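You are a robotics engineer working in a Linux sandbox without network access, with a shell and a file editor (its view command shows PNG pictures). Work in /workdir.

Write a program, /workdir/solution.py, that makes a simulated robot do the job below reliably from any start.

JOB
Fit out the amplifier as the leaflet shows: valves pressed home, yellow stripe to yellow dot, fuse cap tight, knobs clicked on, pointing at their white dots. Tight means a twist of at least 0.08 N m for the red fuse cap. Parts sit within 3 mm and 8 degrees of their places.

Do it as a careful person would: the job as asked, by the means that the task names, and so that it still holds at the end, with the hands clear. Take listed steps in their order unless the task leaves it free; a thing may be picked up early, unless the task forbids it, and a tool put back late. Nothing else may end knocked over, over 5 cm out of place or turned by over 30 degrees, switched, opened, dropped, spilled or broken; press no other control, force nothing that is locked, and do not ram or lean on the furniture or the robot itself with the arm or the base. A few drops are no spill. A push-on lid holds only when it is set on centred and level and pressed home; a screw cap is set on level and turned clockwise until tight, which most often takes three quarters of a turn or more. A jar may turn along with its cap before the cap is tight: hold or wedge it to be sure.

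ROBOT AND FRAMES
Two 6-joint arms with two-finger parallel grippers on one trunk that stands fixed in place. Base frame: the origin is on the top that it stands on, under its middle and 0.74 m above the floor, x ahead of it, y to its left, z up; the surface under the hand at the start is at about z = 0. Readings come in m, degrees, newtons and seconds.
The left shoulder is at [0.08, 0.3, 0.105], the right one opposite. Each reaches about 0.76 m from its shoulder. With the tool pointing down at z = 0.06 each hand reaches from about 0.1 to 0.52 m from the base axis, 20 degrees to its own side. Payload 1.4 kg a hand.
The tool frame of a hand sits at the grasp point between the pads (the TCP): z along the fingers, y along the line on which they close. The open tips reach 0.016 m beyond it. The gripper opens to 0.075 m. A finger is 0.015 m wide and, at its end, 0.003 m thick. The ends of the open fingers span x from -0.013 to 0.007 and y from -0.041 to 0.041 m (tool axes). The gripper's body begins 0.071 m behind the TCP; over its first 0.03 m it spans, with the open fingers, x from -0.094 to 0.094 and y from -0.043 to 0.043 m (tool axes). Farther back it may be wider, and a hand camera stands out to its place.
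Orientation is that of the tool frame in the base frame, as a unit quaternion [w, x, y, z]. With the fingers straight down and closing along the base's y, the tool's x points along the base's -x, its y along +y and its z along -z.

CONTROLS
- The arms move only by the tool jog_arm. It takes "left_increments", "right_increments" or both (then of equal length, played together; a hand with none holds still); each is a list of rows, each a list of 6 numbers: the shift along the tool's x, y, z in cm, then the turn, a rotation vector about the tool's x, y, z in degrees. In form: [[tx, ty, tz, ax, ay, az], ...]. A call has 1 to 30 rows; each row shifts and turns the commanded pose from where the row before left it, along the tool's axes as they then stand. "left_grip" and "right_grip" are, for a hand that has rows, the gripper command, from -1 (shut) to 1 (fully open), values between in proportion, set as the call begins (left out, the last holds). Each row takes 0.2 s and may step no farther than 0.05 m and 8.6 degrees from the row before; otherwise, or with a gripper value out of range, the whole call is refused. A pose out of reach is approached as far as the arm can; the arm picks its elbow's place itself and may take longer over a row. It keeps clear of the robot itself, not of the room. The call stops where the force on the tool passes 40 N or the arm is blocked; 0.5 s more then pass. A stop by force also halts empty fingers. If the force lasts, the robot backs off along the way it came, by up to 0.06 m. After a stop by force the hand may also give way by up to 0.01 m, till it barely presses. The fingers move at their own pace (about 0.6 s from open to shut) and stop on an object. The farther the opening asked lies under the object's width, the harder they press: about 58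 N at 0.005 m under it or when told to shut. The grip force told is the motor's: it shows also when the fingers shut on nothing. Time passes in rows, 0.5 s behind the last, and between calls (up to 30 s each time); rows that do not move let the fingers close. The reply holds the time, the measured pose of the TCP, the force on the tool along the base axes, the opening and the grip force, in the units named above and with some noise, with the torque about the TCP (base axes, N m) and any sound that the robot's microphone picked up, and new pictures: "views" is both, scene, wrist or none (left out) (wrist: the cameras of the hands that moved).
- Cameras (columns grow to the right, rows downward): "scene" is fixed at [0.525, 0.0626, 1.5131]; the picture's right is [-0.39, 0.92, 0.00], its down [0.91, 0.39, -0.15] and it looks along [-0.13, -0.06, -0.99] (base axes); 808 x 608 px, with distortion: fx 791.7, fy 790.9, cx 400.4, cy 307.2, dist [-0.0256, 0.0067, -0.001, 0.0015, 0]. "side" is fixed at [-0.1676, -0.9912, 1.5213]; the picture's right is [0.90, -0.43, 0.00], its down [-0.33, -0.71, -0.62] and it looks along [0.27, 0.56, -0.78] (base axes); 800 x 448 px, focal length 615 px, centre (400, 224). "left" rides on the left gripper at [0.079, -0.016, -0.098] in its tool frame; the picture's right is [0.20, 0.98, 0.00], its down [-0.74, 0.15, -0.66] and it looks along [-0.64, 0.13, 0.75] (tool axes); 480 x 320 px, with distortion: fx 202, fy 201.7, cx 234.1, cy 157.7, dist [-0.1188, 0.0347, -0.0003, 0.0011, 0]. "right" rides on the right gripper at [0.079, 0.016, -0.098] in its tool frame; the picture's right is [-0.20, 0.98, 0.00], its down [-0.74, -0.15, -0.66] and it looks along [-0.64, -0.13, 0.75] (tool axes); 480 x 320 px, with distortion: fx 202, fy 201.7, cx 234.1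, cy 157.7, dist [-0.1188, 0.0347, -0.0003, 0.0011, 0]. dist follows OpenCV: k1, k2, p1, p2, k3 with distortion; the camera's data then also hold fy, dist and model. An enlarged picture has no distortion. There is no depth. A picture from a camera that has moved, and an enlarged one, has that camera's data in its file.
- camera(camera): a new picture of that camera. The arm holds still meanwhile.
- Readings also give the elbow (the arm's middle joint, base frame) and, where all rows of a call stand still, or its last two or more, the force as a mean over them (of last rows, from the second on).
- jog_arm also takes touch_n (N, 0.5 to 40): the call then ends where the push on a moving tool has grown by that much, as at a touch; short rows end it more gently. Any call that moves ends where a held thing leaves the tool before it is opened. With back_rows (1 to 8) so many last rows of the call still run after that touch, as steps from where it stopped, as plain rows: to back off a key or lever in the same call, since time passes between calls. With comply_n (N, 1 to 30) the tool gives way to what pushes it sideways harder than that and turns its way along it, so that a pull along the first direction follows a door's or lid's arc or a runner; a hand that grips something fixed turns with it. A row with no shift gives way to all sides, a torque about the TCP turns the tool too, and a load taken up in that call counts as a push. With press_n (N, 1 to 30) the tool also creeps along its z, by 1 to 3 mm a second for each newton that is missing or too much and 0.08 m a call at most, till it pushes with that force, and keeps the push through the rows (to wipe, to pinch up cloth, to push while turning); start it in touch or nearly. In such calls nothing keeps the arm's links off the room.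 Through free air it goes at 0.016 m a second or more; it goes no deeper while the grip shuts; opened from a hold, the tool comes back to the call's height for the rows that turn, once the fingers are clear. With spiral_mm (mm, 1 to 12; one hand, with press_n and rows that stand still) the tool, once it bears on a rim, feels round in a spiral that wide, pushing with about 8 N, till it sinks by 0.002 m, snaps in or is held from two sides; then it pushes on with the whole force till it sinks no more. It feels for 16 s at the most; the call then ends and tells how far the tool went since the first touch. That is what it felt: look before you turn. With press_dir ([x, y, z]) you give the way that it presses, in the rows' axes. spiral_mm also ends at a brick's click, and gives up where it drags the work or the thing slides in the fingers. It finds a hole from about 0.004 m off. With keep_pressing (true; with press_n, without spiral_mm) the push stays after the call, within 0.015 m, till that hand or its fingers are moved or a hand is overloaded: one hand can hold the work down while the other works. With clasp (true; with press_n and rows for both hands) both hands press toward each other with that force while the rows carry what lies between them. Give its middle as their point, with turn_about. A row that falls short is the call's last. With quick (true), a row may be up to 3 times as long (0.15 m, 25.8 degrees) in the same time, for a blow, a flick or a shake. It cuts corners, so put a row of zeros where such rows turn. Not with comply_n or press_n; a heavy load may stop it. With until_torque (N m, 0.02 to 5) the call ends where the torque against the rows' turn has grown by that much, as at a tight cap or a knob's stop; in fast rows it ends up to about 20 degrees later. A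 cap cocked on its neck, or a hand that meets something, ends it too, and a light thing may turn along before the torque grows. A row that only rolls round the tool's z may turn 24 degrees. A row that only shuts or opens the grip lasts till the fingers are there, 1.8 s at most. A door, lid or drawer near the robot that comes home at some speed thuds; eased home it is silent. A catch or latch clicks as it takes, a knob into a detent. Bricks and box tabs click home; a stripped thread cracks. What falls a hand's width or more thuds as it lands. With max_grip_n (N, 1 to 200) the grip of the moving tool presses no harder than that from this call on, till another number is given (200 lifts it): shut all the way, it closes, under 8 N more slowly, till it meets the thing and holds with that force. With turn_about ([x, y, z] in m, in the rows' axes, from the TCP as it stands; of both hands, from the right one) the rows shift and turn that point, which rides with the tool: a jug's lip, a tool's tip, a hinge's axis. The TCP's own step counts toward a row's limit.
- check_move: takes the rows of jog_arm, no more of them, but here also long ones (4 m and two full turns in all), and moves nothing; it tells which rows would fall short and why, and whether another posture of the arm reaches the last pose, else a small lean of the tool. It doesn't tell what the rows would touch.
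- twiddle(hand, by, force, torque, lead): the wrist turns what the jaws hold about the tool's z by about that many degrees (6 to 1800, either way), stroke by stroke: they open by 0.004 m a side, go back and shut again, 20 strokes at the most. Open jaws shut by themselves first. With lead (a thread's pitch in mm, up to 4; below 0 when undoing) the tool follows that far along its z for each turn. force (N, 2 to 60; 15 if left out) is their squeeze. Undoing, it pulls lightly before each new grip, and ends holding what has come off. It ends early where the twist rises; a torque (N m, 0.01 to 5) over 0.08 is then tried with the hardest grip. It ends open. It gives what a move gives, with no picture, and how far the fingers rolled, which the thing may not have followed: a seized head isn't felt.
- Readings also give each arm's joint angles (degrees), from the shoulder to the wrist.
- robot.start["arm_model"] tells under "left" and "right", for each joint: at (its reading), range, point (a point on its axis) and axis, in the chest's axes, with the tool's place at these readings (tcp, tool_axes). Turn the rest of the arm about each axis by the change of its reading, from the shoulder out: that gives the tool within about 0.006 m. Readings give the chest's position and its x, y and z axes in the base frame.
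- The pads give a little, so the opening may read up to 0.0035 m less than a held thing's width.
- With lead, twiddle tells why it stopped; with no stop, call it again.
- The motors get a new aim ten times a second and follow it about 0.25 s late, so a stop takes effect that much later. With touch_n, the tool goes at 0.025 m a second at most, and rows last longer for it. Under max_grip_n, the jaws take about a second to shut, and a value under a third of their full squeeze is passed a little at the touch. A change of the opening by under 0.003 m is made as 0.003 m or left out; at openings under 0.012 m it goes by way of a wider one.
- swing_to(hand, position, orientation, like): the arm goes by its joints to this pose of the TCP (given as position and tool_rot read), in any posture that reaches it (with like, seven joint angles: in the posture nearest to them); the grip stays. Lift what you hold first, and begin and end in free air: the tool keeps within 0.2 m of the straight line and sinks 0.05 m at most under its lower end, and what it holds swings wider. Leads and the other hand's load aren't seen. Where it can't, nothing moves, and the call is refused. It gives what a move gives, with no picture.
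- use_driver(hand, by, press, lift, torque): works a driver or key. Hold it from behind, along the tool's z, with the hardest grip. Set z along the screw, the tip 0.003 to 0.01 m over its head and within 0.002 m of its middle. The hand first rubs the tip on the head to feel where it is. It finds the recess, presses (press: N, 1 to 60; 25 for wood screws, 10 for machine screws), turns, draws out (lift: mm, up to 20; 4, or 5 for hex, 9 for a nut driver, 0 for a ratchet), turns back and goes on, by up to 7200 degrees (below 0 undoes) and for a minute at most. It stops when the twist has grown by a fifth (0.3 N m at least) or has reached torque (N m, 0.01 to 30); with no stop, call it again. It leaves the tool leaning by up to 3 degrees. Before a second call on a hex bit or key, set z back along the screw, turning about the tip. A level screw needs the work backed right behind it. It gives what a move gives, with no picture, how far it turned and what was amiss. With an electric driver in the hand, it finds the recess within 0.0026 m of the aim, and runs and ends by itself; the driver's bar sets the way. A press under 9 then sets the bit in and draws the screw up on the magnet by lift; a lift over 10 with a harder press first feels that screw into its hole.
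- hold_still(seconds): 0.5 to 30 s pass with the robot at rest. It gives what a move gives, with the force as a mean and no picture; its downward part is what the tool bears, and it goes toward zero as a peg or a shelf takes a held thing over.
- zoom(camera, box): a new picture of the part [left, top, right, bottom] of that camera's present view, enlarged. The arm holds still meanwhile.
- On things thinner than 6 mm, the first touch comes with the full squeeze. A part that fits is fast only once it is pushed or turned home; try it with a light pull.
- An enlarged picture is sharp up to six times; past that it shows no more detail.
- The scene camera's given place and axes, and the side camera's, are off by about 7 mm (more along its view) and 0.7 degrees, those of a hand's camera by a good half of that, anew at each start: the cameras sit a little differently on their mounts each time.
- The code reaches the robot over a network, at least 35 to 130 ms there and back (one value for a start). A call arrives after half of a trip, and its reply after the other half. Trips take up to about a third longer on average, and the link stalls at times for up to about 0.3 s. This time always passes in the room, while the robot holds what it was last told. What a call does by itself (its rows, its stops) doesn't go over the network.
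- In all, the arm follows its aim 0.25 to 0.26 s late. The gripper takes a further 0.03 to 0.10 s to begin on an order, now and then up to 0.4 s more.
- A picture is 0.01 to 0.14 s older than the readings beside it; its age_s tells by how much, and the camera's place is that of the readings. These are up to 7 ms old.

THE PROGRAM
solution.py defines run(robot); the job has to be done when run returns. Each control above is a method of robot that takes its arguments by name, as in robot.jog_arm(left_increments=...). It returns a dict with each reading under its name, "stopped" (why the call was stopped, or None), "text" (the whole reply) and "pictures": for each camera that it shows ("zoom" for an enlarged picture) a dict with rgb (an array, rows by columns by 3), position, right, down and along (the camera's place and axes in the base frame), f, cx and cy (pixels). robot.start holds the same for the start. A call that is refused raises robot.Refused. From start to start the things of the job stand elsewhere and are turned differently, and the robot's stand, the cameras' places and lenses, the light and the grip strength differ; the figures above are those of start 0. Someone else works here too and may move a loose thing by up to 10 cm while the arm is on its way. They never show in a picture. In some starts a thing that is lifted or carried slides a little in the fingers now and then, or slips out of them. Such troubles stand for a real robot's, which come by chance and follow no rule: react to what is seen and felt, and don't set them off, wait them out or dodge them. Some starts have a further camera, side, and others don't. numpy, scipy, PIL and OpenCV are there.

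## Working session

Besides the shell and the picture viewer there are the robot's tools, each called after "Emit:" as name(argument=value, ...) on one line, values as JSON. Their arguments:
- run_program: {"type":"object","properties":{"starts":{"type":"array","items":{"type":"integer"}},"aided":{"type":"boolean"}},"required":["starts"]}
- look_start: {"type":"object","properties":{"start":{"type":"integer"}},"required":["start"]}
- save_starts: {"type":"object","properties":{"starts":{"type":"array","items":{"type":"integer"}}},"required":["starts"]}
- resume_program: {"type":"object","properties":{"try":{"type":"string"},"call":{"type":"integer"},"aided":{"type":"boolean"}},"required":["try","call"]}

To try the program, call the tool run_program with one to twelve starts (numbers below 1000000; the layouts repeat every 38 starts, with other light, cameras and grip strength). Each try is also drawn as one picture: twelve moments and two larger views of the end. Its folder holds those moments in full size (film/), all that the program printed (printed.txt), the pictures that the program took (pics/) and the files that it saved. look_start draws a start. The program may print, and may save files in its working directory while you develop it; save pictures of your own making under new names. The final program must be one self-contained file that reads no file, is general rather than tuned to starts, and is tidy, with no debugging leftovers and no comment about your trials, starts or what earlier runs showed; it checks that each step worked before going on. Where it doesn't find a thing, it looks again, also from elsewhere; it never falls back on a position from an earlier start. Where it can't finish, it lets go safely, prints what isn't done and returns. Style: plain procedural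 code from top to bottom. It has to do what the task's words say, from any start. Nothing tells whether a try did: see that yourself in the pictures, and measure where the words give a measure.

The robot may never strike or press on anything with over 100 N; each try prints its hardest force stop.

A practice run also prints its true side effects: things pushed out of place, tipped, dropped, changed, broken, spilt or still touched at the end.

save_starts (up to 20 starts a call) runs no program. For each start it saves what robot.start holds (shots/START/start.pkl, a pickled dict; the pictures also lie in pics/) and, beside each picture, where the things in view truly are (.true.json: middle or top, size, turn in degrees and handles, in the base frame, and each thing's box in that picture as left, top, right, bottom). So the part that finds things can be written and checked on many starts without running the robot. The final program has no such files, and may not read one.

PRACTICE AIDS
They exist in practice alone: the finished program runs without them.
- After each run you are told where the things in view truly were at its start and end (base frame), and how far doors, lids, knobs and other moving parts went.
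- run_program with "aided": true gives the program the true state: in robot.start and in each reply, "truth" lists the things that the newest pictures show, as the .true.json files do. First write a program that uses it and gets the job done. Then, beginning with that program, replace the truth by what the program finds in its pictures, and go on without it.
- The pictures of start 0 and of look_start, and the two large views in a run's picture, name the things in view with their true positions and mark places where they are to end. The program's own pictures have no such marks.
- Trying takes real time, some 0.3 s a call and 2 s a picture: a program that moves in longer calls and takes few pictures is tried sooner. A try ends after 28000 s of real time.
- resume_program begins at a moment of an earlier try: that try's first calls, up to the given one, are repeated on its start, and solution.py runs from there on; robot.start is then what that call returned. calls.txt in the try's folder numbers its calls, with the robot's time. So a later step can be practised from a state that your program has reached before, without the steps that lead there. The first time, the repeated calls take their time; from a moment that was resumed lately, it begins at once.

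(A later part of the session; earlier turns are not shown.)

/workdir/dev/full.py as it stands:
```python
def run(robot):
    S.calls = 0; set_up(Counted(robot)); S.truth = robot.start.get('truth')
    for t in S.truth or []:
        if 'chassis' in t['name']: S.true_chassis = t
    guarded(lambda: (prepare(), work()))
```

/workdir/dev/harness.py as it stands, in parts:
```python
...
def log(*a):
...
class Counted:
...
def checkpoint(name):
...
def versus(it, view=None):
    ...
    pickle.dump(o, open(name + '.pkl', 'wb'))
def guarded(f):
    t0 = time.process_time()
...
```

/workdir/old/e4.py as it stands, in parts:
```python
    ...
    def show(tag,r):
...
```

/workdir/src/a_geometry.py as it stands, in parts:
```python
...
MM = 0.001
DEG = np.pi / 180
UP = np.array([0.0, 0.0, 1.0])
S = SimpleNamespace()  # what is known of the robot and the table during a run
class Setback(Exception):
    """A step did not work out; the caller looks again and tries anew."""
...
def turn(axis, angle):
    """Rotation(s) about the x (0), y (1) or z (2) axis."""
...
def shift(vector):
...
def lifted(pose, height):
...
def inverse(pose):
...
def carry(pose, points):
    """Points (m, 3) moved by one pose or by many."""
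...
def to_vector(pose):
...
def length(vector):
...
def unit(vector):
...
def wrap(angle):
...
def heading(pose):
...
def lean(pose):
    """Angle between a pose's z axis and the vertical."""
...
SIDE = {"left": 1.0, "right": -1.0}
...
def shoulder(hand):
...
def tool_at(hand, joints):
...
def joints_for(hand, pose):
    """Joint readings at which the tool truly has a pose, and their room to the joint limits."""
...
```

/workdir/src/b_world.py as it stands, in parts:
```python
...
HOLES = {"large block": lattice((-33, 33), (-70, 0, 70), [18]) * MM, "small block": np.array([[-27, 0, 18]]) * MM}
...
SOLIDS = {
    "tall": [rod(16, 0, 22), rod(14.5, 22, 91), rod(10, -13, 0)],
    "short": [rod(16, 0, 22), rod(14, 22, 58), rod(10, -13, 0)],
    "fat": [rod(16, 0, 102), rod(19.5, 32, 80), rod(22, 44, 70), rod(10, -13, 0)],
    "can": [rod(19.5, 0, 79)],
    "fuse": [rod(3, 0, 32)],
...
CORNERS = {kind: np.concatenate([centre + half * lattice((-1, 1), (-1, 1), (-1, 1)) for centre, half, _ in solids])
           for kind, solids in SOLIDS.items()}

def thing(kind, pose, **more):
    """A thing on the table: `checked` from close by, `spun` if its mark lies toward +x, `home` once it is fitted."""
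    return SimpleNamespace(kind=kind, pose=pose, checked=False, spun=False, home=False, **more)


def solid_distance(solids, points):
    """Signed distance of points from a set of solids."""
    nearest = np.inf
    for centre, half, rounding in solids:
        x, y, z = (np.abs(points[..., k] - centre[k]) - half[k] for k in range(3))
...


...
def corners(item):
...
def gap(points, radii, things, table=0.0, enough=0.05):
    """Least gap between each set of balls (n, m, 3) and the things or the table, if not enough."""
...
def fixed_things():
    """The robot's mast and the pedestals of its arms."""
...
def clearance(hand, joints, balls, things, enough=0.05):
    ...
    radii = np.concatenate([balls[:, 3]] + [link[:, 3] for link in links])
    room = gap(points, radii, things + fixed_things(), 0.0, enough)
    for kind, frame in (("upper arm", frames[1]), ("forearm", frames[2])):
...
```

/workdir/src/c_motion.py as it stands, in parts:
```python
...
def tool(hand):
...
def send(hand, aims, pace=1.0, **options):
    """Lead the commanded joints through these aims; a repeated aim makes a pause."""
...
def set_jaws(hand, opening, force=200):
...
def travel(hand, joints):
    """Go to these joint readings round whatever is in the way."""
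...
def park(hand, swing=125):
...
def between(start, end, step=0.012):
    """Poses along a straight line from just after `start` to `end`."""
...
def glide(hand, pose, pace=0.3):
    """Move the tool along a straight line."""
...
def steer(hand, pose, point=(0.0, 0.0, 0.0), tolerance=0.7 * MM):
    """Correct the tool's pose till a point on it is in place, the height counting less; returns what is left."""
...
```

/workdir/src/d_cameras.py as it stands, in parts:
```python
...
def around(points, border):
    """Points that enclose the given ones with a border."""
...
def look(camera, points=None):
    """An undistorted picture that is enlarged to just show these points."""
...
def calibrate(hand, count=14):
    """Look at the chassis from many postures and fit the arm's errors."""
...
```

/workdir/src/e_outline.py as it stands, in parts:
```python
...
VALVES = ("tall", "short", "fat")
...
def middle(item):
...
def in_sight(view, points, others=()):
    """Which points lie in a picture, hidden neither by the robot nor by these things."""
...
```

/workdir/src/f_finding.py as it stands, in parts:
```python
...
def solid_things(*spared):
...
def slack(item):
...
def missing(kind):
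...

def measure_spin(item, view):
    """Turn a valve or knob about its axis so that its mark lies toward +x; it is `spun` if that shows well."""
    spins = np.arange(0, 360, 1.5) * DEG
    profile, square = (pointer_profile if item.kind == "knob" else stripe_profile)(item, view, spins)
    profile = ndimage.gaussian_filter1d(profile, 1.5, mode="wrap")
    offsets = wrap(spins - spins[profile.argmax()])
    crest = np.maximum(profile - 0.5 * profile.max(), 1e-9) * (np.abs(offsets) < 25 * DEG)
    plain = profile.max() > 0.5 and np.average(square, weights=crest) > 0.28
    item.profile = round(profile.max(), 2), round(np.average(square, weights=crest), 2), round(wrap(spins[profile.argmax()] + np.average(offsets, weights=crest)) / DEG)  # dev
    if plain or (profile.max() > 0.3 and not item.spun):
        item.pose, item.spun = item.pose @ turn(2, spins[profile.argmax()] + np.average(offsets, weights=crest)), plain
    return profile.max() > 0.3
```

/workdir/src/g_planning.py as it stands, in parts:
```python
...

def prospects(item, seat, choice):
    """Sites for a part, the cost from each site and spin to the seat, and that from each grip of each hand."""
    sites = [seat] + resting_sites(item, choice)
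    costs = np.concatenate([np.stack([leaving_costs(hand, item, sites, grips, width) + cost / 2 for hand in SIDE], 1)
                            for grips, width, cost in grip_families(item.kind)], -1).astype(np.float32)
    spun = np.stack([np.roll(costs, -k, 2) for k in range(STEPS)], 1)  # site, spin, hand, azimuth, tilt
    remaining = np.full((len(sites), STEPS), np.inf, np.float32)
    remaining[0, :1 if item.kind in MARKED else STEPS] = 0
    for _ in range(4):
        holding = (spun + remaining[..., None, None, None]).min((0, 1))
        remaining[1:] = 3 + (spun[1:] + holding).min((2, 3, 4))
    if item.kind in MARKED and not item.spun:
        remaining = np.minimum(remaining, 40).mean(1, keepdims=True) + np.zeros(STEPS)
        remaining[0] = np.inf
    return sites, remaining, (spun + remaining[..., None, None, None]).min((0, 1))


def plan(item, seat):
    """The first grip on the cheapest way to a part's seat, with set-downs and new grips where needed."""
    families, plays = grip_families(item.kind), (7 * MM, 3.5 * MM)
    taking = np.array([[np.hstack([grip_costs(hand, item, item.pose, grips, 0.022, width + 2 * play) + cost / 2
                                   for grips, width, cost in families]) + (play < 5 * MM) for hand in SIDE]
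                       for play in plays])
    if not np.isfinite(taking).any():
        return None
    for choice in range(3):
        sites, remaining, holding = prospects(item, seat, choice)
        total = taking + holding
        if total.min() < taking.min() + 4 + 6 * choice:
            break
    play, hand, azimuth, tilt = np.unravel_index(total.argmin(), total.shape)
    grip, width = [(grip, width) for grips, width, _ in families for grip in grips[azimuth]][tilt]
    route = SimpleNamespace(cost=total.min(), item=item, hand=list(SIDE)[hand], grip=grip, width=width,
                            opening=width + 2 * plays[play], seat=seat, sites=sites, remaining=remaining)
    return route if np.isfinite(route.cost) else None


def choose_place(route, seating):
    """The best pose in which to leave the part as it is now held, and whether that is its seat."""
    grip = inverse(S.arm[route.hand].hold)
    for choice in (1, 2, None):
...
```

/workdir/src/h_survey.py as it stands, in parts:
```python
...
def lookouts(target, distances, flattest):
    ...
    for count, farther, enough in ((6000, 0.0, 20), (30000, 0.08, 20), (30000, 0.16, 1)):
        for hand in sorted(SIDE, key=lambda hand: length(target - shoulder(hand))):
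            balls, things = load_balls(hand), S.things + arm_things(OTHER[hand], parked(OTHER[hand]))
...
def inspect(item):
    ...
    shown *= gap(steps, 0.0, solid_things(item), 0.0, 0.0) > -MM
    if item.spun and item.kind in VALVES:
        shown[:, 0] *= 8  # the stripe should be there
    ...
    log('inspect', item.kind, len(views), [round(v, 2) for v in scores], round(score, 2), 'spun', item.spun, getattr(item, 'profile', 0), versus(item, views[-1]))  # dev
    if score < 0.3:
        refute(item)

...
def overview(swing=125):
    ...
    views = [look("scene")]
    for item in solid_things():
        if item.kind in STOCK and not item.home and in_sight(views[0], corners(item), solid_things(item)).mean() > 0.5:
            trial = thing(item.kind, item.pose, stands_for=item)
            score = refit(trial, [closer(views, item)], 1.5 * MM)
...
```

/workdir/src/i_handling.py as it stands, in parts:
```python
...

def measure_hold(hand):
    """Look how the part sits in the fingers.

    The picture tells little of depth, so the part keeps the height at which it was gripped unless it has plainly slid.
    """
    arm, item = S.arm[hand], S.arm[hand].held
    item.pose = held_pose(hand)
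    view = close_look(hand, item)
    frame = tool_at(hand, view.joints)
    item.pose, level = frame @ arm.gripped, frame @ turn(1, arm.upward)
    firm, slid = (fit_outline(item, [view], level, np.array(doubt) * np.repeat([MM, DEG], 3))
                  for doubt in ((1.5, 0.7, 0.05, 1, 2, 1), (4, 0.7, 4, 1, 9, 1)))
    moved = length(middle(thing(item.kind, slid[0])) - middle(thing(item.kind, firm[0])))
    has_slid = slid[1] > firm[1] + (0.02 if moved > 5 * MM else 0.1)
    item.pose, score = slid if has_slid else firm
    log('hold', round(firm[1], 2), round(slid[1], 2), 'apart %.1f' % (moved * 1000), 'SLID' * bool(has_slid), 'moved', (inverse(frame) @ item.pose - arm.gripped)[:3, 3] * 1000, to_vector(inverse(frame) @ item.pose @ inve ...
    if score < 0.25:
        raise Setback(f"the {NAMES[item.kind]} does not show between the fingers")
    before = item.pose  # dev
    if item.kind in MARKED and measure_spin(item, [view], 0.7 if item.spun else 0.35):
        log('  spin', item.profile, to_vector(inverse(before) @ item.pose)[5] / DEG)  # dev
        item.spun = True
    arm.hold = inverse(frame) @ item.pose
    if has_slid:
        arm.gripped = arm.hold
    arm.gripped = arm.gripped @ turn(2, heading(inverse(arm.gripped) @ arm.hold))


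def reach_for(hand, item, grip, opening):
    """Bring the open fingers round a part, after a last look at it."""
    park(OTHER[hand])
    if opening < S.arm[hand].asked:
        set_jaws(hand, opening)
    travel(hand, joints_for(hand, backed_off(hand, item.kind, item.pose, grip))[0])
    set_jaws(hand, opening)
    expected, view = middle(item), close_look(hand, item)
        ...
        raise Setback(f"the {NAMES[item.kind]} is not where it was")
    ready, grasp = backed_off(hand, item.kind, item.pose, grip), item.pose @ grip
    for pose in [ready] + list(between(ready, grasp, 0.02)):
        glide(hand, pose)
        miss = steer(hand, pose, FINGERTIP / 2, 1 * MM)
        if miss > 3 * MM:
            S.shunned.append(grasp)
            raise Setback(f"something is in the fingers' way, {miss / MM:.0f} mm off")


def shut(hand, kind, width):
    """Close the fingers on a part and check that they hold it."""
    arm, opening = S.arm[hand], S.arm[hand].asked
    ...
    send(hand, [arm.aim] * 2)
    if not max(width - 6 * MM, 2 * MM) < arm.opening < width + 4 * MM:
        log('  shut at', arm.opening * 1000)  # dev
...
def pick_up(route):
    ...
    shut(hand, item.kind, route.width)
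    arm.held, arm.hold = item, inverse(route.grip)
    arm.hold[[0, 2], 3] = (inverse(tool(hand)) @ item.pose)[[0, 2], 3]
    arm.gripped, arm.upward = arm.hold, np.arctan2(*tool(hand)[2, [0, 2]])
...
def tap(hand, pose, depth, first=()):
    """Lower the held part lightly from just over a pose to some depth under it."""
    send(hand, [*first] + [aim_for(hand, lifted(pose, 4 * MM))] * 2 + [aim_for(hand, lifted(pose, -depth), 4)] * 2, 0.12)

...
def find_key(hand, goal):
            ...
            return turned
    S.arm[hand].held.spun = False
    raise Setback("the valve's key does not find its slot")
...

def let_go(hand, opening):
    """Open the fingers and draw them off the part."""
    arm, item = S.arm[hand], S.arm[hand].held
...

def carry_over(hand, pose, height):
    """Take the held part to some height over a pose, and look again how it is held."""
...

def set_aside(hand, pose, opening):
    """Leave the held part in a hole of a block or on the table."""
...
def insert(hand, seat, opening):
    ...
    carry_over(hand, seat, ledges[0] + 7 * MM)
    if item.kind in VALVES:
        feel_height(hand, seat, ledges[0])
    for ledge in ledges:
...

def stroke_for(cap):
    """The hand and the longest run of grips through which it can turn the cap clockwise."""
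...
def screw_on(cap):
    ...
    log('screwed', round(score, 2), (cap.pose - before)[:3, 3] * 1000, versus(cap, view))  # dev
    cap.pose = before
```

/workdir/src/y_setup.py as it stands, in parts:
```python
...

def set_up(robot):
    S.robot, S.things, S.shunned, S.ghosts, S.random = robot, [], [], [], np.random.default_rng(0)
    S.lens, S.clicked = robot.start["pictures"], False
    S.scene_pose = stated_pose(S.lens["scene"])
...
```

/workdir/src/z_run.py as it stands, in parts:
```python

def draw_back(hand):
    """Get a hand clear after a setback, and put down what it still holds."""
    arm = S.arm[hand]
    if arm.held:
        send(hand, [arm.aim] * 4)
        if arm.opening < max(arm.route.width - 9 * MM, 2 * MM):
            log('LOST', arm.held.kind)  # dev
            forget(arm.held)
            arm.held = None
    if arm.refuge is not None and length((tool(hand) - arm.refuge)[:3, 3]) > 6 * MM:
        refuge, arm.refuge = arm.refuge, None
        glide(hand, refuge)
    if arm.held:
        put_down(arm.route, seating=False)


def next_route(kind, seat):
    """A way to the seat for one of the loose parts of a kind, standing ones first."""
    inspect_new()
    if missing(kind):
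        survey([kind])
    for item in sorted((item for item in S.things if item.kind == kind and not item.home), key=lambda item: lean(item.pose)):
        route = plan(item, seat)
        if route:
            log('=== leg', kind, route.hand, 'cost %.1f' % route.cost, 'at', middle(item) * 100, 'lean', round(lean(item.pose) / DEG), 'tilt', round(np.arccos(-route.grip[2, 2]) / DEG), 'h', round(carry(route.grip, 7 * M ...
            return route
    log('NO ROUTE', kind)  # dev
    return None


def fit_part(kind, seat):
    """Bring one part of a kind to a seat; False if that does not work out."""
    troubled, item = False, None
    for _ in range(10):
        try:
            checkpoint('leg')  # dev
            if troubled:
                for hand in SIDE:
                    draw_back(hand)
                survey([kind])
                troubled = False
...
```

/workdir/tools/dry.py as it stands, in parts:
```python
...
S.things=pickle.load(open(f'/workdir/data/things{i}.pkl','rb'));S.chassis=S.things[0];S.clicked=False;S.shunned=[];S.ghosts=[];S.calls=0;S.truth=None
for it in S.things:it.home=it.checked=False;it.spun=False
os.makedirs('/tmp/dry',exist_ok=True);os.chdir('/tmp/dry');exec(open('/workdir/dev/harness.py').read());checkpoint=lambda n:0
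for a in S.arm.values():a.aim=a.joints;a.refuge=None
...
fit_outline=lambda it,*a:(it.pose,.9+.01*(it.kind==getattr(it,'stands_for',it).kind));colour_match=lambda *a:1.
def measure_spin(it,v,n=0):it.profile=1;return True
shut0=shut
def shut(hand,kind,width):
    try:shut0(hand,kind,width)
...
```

```bash
cd /workdir && export OMP_NUM_THREADS=1 OPENBLAS_NUM_THREADS=1 && python3 - <<'E'
def sub(p,old,new,n=1):
    s=open(p).read();assert s.count(old)>=1,(p,old);open(p,'w').write(s.replace(old,new))
def cut(p,a,b,new):
    s=open(p).read();i=s.index(a);j=s.index(b,i) if b else len(s);open(p,'w').write(s[:i]+new+s[j:])
# ---- world
cut('src/b_world.py','def thing(','def solid_distance','''def thing(kind, pose, **more):
    """A thing on the table: `checked` from close by, `home` once it is fitted.

    Its stripe or pointer lies toward +x; that `mark` is unseen (so guessed), rough or exact.
    """
    return SimpleNamespace(kind=kind, pose=pose, checked=False, mark="unseen", home=False, **more)


''')
cut('src/b_world.py','    room = gap(points, radii, things + fixed_things()',None,'''    upper, fore = ((solid_distance(SOLIDS[kind], carry(inverse(frame), at_tool)) - balls[:, 3]).min(-1)
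                   for kind, frame in (("upper arm", frames[1]), ("forearm", frames[2])))
    own = np.minimum(upper, gap(points, radii, fixed_things(), -1.0, 0.08))
    own = np.interp(own / MM, (0, 8, 40, 60, 80), (-10, 0, 8, 30, 50)) * MM  # the robot keeps a margin of its own
    return np.where(fore < 8 * MM, -0.01, np.minimum(own, gap(points, radii, things, 0.0, enough)))
''')
# ---- spin
cut('src/f_finding.py','def measure_spin(',None,'''def measure_spin(item, view):
    """Turn a valve or knob about its axis so that its mark lies toward +x; False if the mark does not show."""
    spins = np.arange(0, 360, 1.5) * DEG
    profile, square = (pointer_profile if item.kind == "knob" else stripe_profile)(item, view, spins)
    profile = ndimage.gaussian_filter1d(profile, 1.5, mode="wrap")
    offsets = wrap(spins - spins[profile.argmax()])
    crest = np.maximum(profile - 0.5 * profile.max(), 1e-9) * (np.abs(offsets) < 25 * DEG)
    plain = np.average(square, weights=crest) > 0.28
    item.profile = round(profile.max(), 2), round(np.average(square, weights=crest), 2), round(wrap(spins[profile.argmax()] + np.average(offsets, weights=crest)) / DEG)  # dev
    if profile.max() > 0.5 and (plain or item.mark == "unseen"):
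        item.pose = item.pose @ turn(2, spins[profile.argmax()] + np.average(offsets, weights=crest))
        item.mark = "exact" if plain else "rough"
    return profile.max() > 0.5
''')
# ---- planning
cut('src/g_planning.py','def prospects(','NAMES = ','''def prospects(item, seat, choice):
    """Sites for a part, and the costs of the rest of its way: from each site and spin, and from each grip.

    A valve is seated only once its stripe has shown plainly, in the hand or standing in a block.  So the
    costs by hand and grip come twice: with the stripe's place exactly known, and without.
    """
    sites, families = [seat] + resting_sites(item, choice), grip_families(item.kind)
    costs = np.concatenate([np.stack([leaving_costs(hand, item, sites, grips, width) + cost / 2 for hand in SIDE], 1)
                            for grips, width, cost in families], -1).astype(np.float32)
    spun = np.stack([np.roll(costs, -k, 2) for k in range(STEPS)], 1)  # site, spin, hand, azimuth, tilt
    remaining = np.full((len(sites), STEPS), np.inf, np.float32)
    remaining[0, :1 if item.kind in MARKED else STEPS] = 0
    seating = (spun[0] + remaining[0, :, None, None, None]).min(0)
    cameras = carry(np.concatenate([grips for grips, _, _ in families], 1), S.arm["left"].mount[:3, 3] * [1, 0, 1])
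    in_hand = unit(cameras - np.array([16, 0, 11]) * MM)[..., 0] > 0.33
    toward = [unit(shoulder(nearer_first(site[:3, 3])[0]) - site[:3, 3]) for site in sites]
    on_site = np.array([((site @ turn(2, SPINS))[:, :3, 0] @ way > 0.1) & (lean(site) < 1) for site, way in zip(sites, toward)])
    for _ in range(5):
        detour = (spun[1:] + remaining[1:, :, None, None, None]).min((0, 1), initial=np.inf)
        sure = np.minimum(detour, seating)
        unsure = np.where(in_hand | (item.kind not in VALVES), sure, detour)
        remaining[1:] = 3 + (spun[1:] + np.where(on_site[1:, :, None, None, None], sure, unsure)).min((2, 3, 4))
    return sites, remaining, sure, unsure


def nearer_first(point):
    return sorted(SIDE, key=lambda hand: length(point - shoulder(hand)))


def plan(item, seat):
    """The first grip on the cheapest way to a part's seat, with set-downs and new grips where needed."""
    families, plays = grip_families(item.kind), (7 * MM, 3.5 * MM)
    taking = np.array([[np.hstack([grip_costs(hand, item, item.pose, grips, 0.022, width + 2 * play) + cost / 2
                                   for grips, width, cost in families]) + (play < 5 * MM) for hand in SIDE]
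                       for play in plays])
    if not np.isfinite(taking).any():
        return None
    for choice in range(3):
        _, _, sure, unsure = prospects(item, seat, choice)
        total = taking + (sure if item.mark == "exact" and lean(item.pose) < 1 else unsure)
        if total.min() < taking.min() + 4 + 7 * choice:
            break
    play, hand, azimuth, tilt = np.unravel_index(total.argmin(), total.shape)
    grip, width = [(grip, width) for grips, width, _ in families for grip in grips[azimuth]][tilt]
    route = SimpleNamespace(cost=total.min(), item=item, hand=list(SIDE)[hand], grip=grip, width=width,
                            opening=width + 2 * plays[play], seat=seat, failures=0)
    return route if np.isfinite(route.cost) else None


def choose_place(route):
    """The best pose in which to leave the part as it is now held, and whether that is its seat.

    After two failures the seat is left for another grip, after three only the table will do.
    """
    item, grip = route.item, inverse(S.arm[route.hand].hold)
    for choice in range(3):
        sites, remaining, _, _ = prospects(item, route.seat, choice)
        remaining[1:] = np.minimum(remaining[1:], 99)
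        remaining[0] += np.inf if route.failures > 1 or (item.kind in MARKED and item.mark != "exact") else 0
        remaining[[route.failures > 2 and in_block(item.kind, site) is not None for site in sites]] = np.inf
        total = leaving_costs(route.hand, item, sites, grip, route.width) + remaining
        site, spin = np.unravel_index(total.argmin(), total.shape)
        if total.min() < (4 + 7 * choice if choice < 2 else np.inf):
            return sites[site] @ turn(2, SPINS[spin]), site == 0
    raise Setback(f"there is no place for the {NAMES[item.kind]}")


def in_block(kind, pose):
    """The block in which a part at this pose stands, if any."""
    return next((item for item in S.things if item.kind in HOLES and overlap(kind, lifted(pose, -0.02), [item]) > 0), None)


''')
# ---- survey
sub('src/h_survey.py','for hand in sorted(SIDE, key=lambda hand: length(target - shoulder(hand))):','for hand in nearer_first(target):')
cut('src/h_survey.py','    if item.spun and item.kind in VALVES:','    if score < 0.3:\n        refute','''    seen, weights = np.zeros(len(band)), np.ones(len(band))
    weights[0] += 20 * (item.mark == "rough")  # the stripe should be there
    views, tipped, found = [], lean(item.pose) > 10 * DEG, False
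    while len(views) < 1 + tipped or (item.kind in MARKED and item.mark != "exact" and len(views) < 4 and (
            shown[:, 0].max() > 0.6 > seen[0] if item.mark == "rough" else (shown - seen).max() > 0.5)):
        best = (np.maximum(shown - seen, 0) @ weights - 0.7 * length(choices - S.arm[hand].aim)).argmax()
        seen = np.maximum(seen, shown[best])
        travel(hand, choices[best])
        views.append(look(hand, around(corners(item), 0.02)))
        kinds = VALVES if item.kind in VALVES and not tipped else [item.kind]
        trials = [thing(kind, item.pose, stands_for=item) for kind in kinds]
        scores = [refit(trial, views, 2 * MM, slack(item) * (len(views) > 1)) for trial in trials]
        item.kind, item.pose = kinds[np.argmax(scores)], trials[np.argmax(scores)].pose
        score = max(scores) if max(scores) > 0.6 else settle(item, views, 2.5 * MM, slack(item))
        before = item.pose
        found = item.kind in MARKED and any([measure_spin(item, view) for view in views])
        steps = -round(heading(inverse(before) @ item.pose) / (15 * DEG))
        shown, seen, weights[0] = np.roll(shown, steps, 1), np.roll(seen, steps), 1 + 20 * (item.mark == "rough")
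    if not found and (item.mark == "unseen" or seen[0] > 0.6):
        hidden = ndimage.gaussian_filter1d(seen, 3, mode="wrap").argmin()
        item.pose, item.mark = item.pose @ turn(2, hidden * 15 * DEG), "unseen"
    log('inspect', item.kind, len(views), [round(v, 2) for v in scores], round(score, 2), item.mark, getattr(item, 'profile', 0), versus(item, views[-1]))  # dev
''')
sub('src/h_survey.py','''    for item in solid_things():
        if item.kind in STOCK and not item.home and in_sight(views[0], corners(item), solid_things(item)).mean() > 0.5:
''','''    for hand in filter(lambda hand: S.arm[hand].held, SIDE):
        S.arm[hand].held.pose = held_pose(hand)
    for item in solid_things(*(arm.held for arm in S.arm.values())):
        if item.kind in STOCK and not item.home and in_sight(views[0], corners(item), solid_things(item)).mean() > 0.5:
''')
# ---- handling
cut('src/i_handling.py','def measure_hold(','def reach_for','''def measure_hold(hand):
    """Look how the part sits in the fingers.

    The picture tells little of depth, so the part keeps the height at which it was gripped unless it has plainly slid.
    """
    arm, item = S.arm[hand], S.arm[hand].held
    if not holds(hand, arm.route.width - 3 * MM):
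        raise Setback(f"the {NAMES[item.kind]} has slipped from the fingers")
    item.pose = held_pose(hand)
    view = look(hand, around(corners(item), 0.012))
    frame = tool_at(hand, view.joints)
    level, scale = frame @ turn(1, arm.upward), np.repeat([MM, DEG], 3)
    firm = fit_outline(thing(item.kind, frame @ arm.gripped), [view], level, scale * (1.5, 0.7, 0.05, 1, 2, 1))
    pivots = (0,) if firm[1] > 0.55 else (0, -20, 20, -40, 40)
    slid = max((fit_outline(thing(item.kind, frame @ turn(1, pivot * DEG) @ arm.gripped), [view], level,
                            scale * (4, 0.7, 4, 1, 9, 1)) for pivot in pivots), key=lambda fit: fit[1])
    moved = length(carry(slid[0], CORNERS[item.kind]) - carry(firm[0], CORNERS[item.kind])).max()
    has_slid = slid[1] > max(firm[1] + (0.03 if moved > 6 * MM else 0.1), 0.45)
    item.pose = slid[0] if has_slid else firm[0]
    log('hold', round(firm[1], 2), round(slid[1], 2), 'apart %.1f' % (moved * 1000), 'SLID' * bool(has_slid), 'moved', (inverse(frame) @ item.pose - arm.gripped)[:3, 3] * 1000, to_vector(inverse(frame) @ item.pose @ inverse(arm.gripped))[3:] / DEG, 'w %.1f' % (arm.opening * 1000), versus(item, view))  # dev
    if item.kind in MARKED:
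        measure_spin(item, view)
        log('  spin', item.mark, item.profile)  # dev
    arm.hold = inverse(frame) @ item.pose
    arm.gripped = arm.hold if has_slid else arm.gripped @ turn(2, heading(inverse(arm.gripped) @ arm.hold))


def holds(hand, width):
    """Whether the fingers stand as far apart as something of this width would keep them."""
    return S.arm[hand].opening > max(width - 7 * MM, 2 * MM)


''')
sub('src/i_handling.py','''    if not max(width - 6 * MM, 2 * MM) < arm.opening < width + 4 * MM:''','''    if not holds(hand, width) or arm.opening > width + 4 * MM:''')
cut('src/i_handling.py','    ready, grasp = backed_off','def shut(','''    ready, grasp = backed_off(hand, item.kind, item.pose, grip), item.pose @ grip
    S.shunned.append(grasp)  # till it has worked
    for pose in [ready] + list(between(ready, grasp, 0.02)):
        glide(hand, pose)
        miss = steer(hand, pose, FINGERTIP / 2, 1 * MM)
        if miss > 3 * MM:
            raise Setback(f"something is in the fingers' way, {miss / MM:.0f} mm off")
    S.shunned.pop()


''')
sub('src/i_handling.py','''    travel(hand, joints_for(hand, backed_off(hand, item.kind, item.pose, grip))[0])
''','''    S.shunned.append(item.pose @ grip)  # till it has worked
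    travel(hand, joints_for(hand, backed_off(hand, item.kind, item.pose, grip))[0])
''')
sub('src/i_handling.py','''    S.shunned.append(grasp)  # till it has worked
''','')
sub('src/i_handling.py','''    arm.held, arm.hold = item, inverse(route.grip)
''','''    if item.mark == "exact" and lean(item.pose) > 1:  # closing fingers may roll a lying valve
        item.mark = "rough"
    arm.held, arm.hold, item.checked = item, inverse(route.grip), True
''')
sub('src/i_handling.py','''    send(hand, [*first] + [aim_for(hand, lifted(pose, 4 * MM))] * 2 + [aim_for(hand, lifted(pose, -depth), 4)] * 2, 0.12)''',
'''    force = 1.5 if S.arm[hand].held.kind == "can" else 4
    send(hand, [*first] + [aim_for(hand, lifted(pose, 4 * MM))] * 2 + [aim_for(hand, lifted(pose, -depth), force)] * 2, 0.12)''')
sub('src/i_handling.py','S.arm[hand].held.spun = False','S.arm[hand].held.mark = "unseen"')
cut('src/i_handling.py','def set_aside(','    if item.kind in VALVES:\n        feel_height','''def set_aside(hand, pose, opening, regardless):
    """Leave the held part in a hole of a block or on the table; if `regardless`, even where it stops short."""
    item, block = S.arm[hand].held, in_block(S.arm[hand].held.kind, pose)
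    carry_over(hand, pose, 20 * MM)
    if block:
        trial, view = thing(block.kind, block.pose, stands_for=block), look(hand)
        score = refit(trial, [view], 1.5 * MM)
        log('  block', round(score, 2), round(colour_match(trial, [view]), 2), (trial.pose @ inverse(block.pose) @ pose - pose)[:3, 3] * 1000, versus(trial, view))  # dev
        if score < 0.18:
            raise Setback(f"the {block.kind} is not where it was")
        if score > 0.4:
            pose, block.pose = trial.pose @ inverse(block.pose) @ pose, trial.pose
        pose = seek(hand, pose, 13.5 * MM, 6 * MM)
    else:
        hover(hand, lifted(pose, 5 * MM))
    if sink(hand, pose, 0.0, 2.5) > 8 * MM and not regardless:
        raise Setback(f"the {NAMES[item.kind]} does not go down")
    item.checked = lean(pose) < 1 and (item.kind not in VALVES or item.mark == "exact") and not regardless
    let_go(hand, opening, shift(offset(hand, pose) * [1, 1, 0]) @ pose)


def insert(hand, seat, opening):
    """Fit the held part into its seat, let go, and check that it is there."""
    item, goal = S.arm[hand].held, seat
    ledges = np.array(LEDGES[item.kind]) * MM
    carry_over(hand, seat, ledges[0] + 7 * MM)
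''')
cut('src/i_handling.py','    let_go(hand, opening)\n    seat = lifted','def stroke_for','''    seat, item.home = lifted(seat, -4 * MM * (item.kind == "fuse")), True
    let_go(hand, opening, seat)
    view = close_look(hand, item)
    score = refit(item, [view], 0.7 * MM, 2 * MM)
    spun = item.kind in MARKED and measure_spin(item, view) and item.profile  # dev
    log('seated', round(score, 2), to_vector(inverse(seat) @ item.pose) * np.repeat([1000, 1 / DEG], 3), spun, versus(item, view))  # dev
    if score < 0.25 or abs(item.pose[2, 3] - seat[2, 3]) > 4 * MM:
        item.home = item.checked = False
        raise Setback(f"the {NAMES[item.kind]} is not in its seat")
    item.pose = seat


def put_down(route):
    """Leave the held part in its seat if this grip allows, else where a better grip can be had."""
    route.failures += 1  # till it has worked
    pose, seated = choose_place(route)
    S.shunned.append(pose @ inverse(S.arm[route.hand].hold))
    if seated:
        insert(route.hand, pose, route.width + 8 * MM)
    else:
        set_aside(route.hand, pose, route.width + 8 * MM, route.failures > 3)
    S.shunned.pop()


''')
sub('src/g_planning.py','route.failures > 1 or','route.tries > 2 or');sub('src/g_planning.py','route.failures > 2 and','route.tries > 3 and');sub('src/g_planning.py','failures=0','tries=0')
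sub('src/i_handling.py','    route.failures += 1  # till it has worked\n','    route.tries += 1\n');sub('src/i_handling.py','route.failures > 3','route.tries > 3')
cut('src/i_handling.py','def let_go(','def carry_over','''def let_go(hand, opening, pose):
    """Open the fingers and draw them off the part, which stays at a pose."""
    arm, item = S.arm[hand], S.arm[hand].held
    relax(hand)
    set_jaws(hand, opening)
    arm.refuge = backed_off(hand, item.kind, held_pose(hand), inverse(arm.hold))
    arm.held, item.pose = None, pose
    glide(hand, arm.refuge)


''')
cut('src/z_run.py','def draw_back(',None,'''def draw_back(hand):
    """Get a hand clear after a setback, and see whether it still holds its part."""
    arm = S.arm[hand]
    if arm.held:
        send(hand, [arm.aim] * 4)
        if not holds(hand, arm.route.width - 3 * MM):
            log('LOST', arm.held.kind)  # dev
            forget(arm.held)
            arm.held = None
    if arm.refuge is not None and length((tool(hand) - arm.refuge)[:3, 3]) > 6 * MM:
        refuge, arm.refuge = arm.refuge, None
        glide(hand, refuge)


def next_route(kind, seat):
    """A way to the seat for one of the loose parts of a kind, standing ones first."""
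    inspect_new()
    if missing(kind):
        survey([kind])
    for item in sorted((item for item in S.things if item.kind == kind and not item.home), key=lambda item: lean(item.pose)):
        route = plan(item, seat)
        if route:
            log('=== leg', kind, route.hand, 'cost %.1f' % route.cost, 'at', middle(item) * 100, 'lean', round(lean(item.pose) / DEG), item.mark, 'tilt', round(np.arccos(-route.grip[2, 2]) / DEG), 'h', round(carry(route.grip, 7 * MM * UP)[2] * 1000), 'open', round(route.opening * 1000), 't', round(S.reply['t']))  # dev
            return route
    raise Setback(f"no {NAMES[kind]} can be reached")


def fitted(kind, seat):
    return next((item for item in S.things
                 if item.home and item.kind == kind and length((item.pose - seat)[:2, 3]) < 5 * MM), None)


def fit_part(kind, seat):
    """Bring one part of a kind to a seat, with new grips where needed and a new look round after each setback."""
    trouble, setbacks = None, 0
    for _ in range(24):
        try:
            if trouble:
                for hand in SIDE:
                    draw_back(hand)
                survey([kind])
                trouble = None
            checkpoint('leg')  # dev
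            holding = [arm.route for arm in S.arm.values() if arm.held]
            if holding:
                put_down(holding[0])
            elif not fitted(kind, seat):
                pick_up(next_route(kind, seat))
            elif kind == "cap" and not S.tight:
                screw_on(fitted(kind, seat))
            else:
                return
        except Setback as error:
            log('SETBACK', str(error)[:150])  # dev
            trouble, setbacks = error, setbacks + 1
            if setbacks > PATIENCE:
                raise
    raise Setback(f"no grip takes the {NAMES[kind]} to its seat")


def prepare():
    for hand in SIDE:
        rise(hand)
    find_chassis()
    for hand in SIDE:
        calibrate(hand)
        park(hand)
    checkpoint('cal')  # dev
    survey()


def withdraw(hand):
    """Put down what a hand still holds, and park it."""
    arm = S.arm[hand]
    for _ in range(4):
        try:
            draw_back(hand)
            if arm.held:
                arm.route.tries = max(arm.route.tries, 2)
                put_down(arm.route)
            return park(hand)
        except Setback as trouble:
            print(trouble)


def run(robot):
    set_up(robot)
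    steps = seats()
    try:
        prepare()
        while steps:
            kind, seat = steps[0]
            fit_part(kind, S.chassis.pose @ seat)
            steps.pop(0)
    except Setback as trouble:
        print(f"Stopped: {trouble}. Not fitted: {', '.join(NAMES[kind] for kind, _ in steps)}.")
    for hand in SIDE:
        withdraw(hand)
''')
sub('src/y_setup.py','S.lens, S.clicked = robot.start["pictures"], False','S.lens, S.clicked, S.tight = robot.start["pictures"], False, False')
sub('src/y_setup.py','def set_up(','PATIENCE = 7  # setbacks with one part before giving up\n\n\ndef set_up(')
sub('src/i_handling.py','    cap.pose = before\n','    cap.pose, S.tight = before, True\n')
sub('dev/harness.py',"def guarded(f):","""PATIENCE = 4
def work(kinds=PARTS):
    try:
        for kind, seat in seats():
            if kind in kinds:
                fit_part(kind, S.chassis.pose @ seat)
                if S.reply['t'] > 2600: raise Setback('too long')
    except Setback as e: print('GAVE UP', e); log('GAVE UP', e)
    for hand in SIDE: withdraw(hand)
def begin(robot):
    S.calls = 0; set_up(Counted(robot)); S.truth = robot.start.get('truth')
    for t in S.truth or []:
        if 'chassis' in t['name']: S.true_chassis = t
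def guarded(f):""")
open('dev/full.py','w').write("def run(robot):\n    begin(robot)\n    guarded(lambda: (prepare(), work()))\n")
sub('tools/dry.py','for it in S.things:it.home=it.checked=False;it.spun=False','S.tight=False\nfor it in S.things:it.home=it.checked=False;it.mark="unseen";it.true=np.random.uniform(0,7)')
sub('tools/dry.py','def measure_spin(it,v,n=0):it.profile=1;return True','''def measure_spin(it,v):
    sq=1 if it.kind=='knob' else (it.pose@turn(2,it.true))[:3,0]@unit(v.pose[:3,3]-carry(it.pose@turn(2,it.true),[.016,0,.011]));it.profile=round(sq,2)
    if sq>.28 or (sq>.05 and it.mark=='unseen'):it.pose=it.pose@turn(2,it.true);it.true=0;it.mark='exact' if sq>.28 else 'rough'
    return sq>.05
inspect0=inspect
def inspect(it):
    b=it.pose@turn(2,it.true);inspect0(it);it.true=heading(inverse(it.pose)@b)''')
E
grep -n 'spun' src/*.py | grep -v 'spun\[\|spun = np\|# dev'; python3 tools/dry.py 38; grep 'leg\|SETBACK\|END\|stroke\|Error\|inspect\|GAVE' /tmp/dry/log.txt | cut -c1-120
```

```text
robot time 1180 calls 621 cpu 51
[4] inspect tall 2 [(0.91)] 0.91 exact 0.43 
[8] inspect tall 2 [(0.91)] 0.91 exact 0.35 
[12] inspect tall 2 [(0.91)] 0.91 exact 0.98 
[14] inspect tall 1 [(0.91), (0.9), (0.9)] 0.91 exact 0.34 
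[19] inspect short 2 [(0.91)] 0.91 exact 0.89 
[25] inspect fat 2 [(0.91)] 0.91 exact 0.99 
[28] inspect knob 1 [(0.91)] 0.91 exact 1 
[32] inspect knob 1 [(0.91)] 0.91 exact 1 
[34] inspect knob 1 [(0.91)] 0.91 exact 1 
[38] inspect short 1 [(0.9), (0.91), (0.9)] 0.91 exact 0.74 
[40] inspect can 1 [(0.91)] 0.91 unseen 0 
[42] inspect fuse 1 [(0.91)] 0.91 unseen 0 
[46] inspect cap 1 [(0.91)] 0.91 unseen 0 
[50] inspect can 1 [(0.91)] 0.91 unseen 0 
[50] === leg tall left cost 0.1 at [36.  28.   6.3] lean 0 exact tilt 10 h 38 open 43 t 116
[78] === leg tall left cost 4.8 at [43.9 42.2  1.5] lean 89 exact tilt 56 h 55 open 43 t 155
[102] inspect tall 1 [(0.91), (0.9), (0.9)] 0.91 exact 0.47 
[102] === leg tall left cost 0.1 at [27.4 34.1  6.3] lean 0 exact tilt 10 h 38 open 43 t 188
[129] === leg tall left cost 5.9 at [27.6 45.7  1.6] lean 93 exact tilt 67 h 54 open 43 t 220
[152] inspect tall 1 [(0.91), (0.9), (0.9)] 0.91 exact 0.81 
[152] === leg tall left cost 0.3 at [34.1 29.   6.3] lean 0 exact tilt 10 h 38 open 43 t 257
[179] === leg tall left cost 8.2 at [51.  29.4  1.4] lean 95 exact tilt 90 h 11 open 46 t 294
[205] inspect tall 2 [(0.91)] 0.91 exact 0.90 
[205] === leg tall left cost 4.1 at [17.8 39.8  1.5] lean 92 exact tilt 56 h 38 open 43 t 341
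[234] === leg fat left cost 8.3 at [61.2 22.8  2.3] lean 97 exact tilt 67 h 60 open 51 t 390
[259] inspect fat 1 [(0.9), (0.9), (0.91)] 0.91 exact 0.80 
[259] === leg fat left cost 1.1 at [41.5 35.2  6.9] lean 0 exact tilt 32 h 56 open 58 t 430
[286] === leg short right cost 1.1 at [ 34.2 -20.5   4.7] lean 0 exact tilt 32 h 38 open 42 t 469
[315] === leg short left cost 5.2 at [16.7 20.2  1.7] lean 94 exact tilt 56 h 38 open 42 t 521
[346] === leg can right cost 2.2 at [ 34.  -35.8   4. ] lean 0 unseen tilt 45 h 52 open 53 t 578
[373] === leg can right cost 1.1 at [ 41.1 -23.5   4. ] lean 0 unseen tilt 32 h 52 open 53 t 622
[398] === leg fuse right cost 2.2 at [ 33.6 -26.5   2. ] lean 0 unseen tilt 20 h 32 open 20 t 653
[419] === leg cap right cost 0.4 at [ 24.1 -30.1   1.3] lean 0 unseen tilt 20 h 21 open 40 t 680
[454] stroke left 70 tilt 0.00
[647] === leg knob right cost 2.0 at [ 20.3 -18.3   0.9] lean 0 exact tilt 10 h 14 open 38 t 1077
[672] === leg knob right cost 1.9 at [ 20.7 -13.2   0.9] lean 0 exact tilt 0 h 14 open 38 t 1119
[694] === leg knob right cost 3.5 at [25.1 -2.2  0.9] lean 0 exact tilt 20 h 14 open 38 t 1145
[718] END t 1179.60 cpu 51.38 {'jog_arm': (621, 0), 'zoom': (97, 0)}
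```

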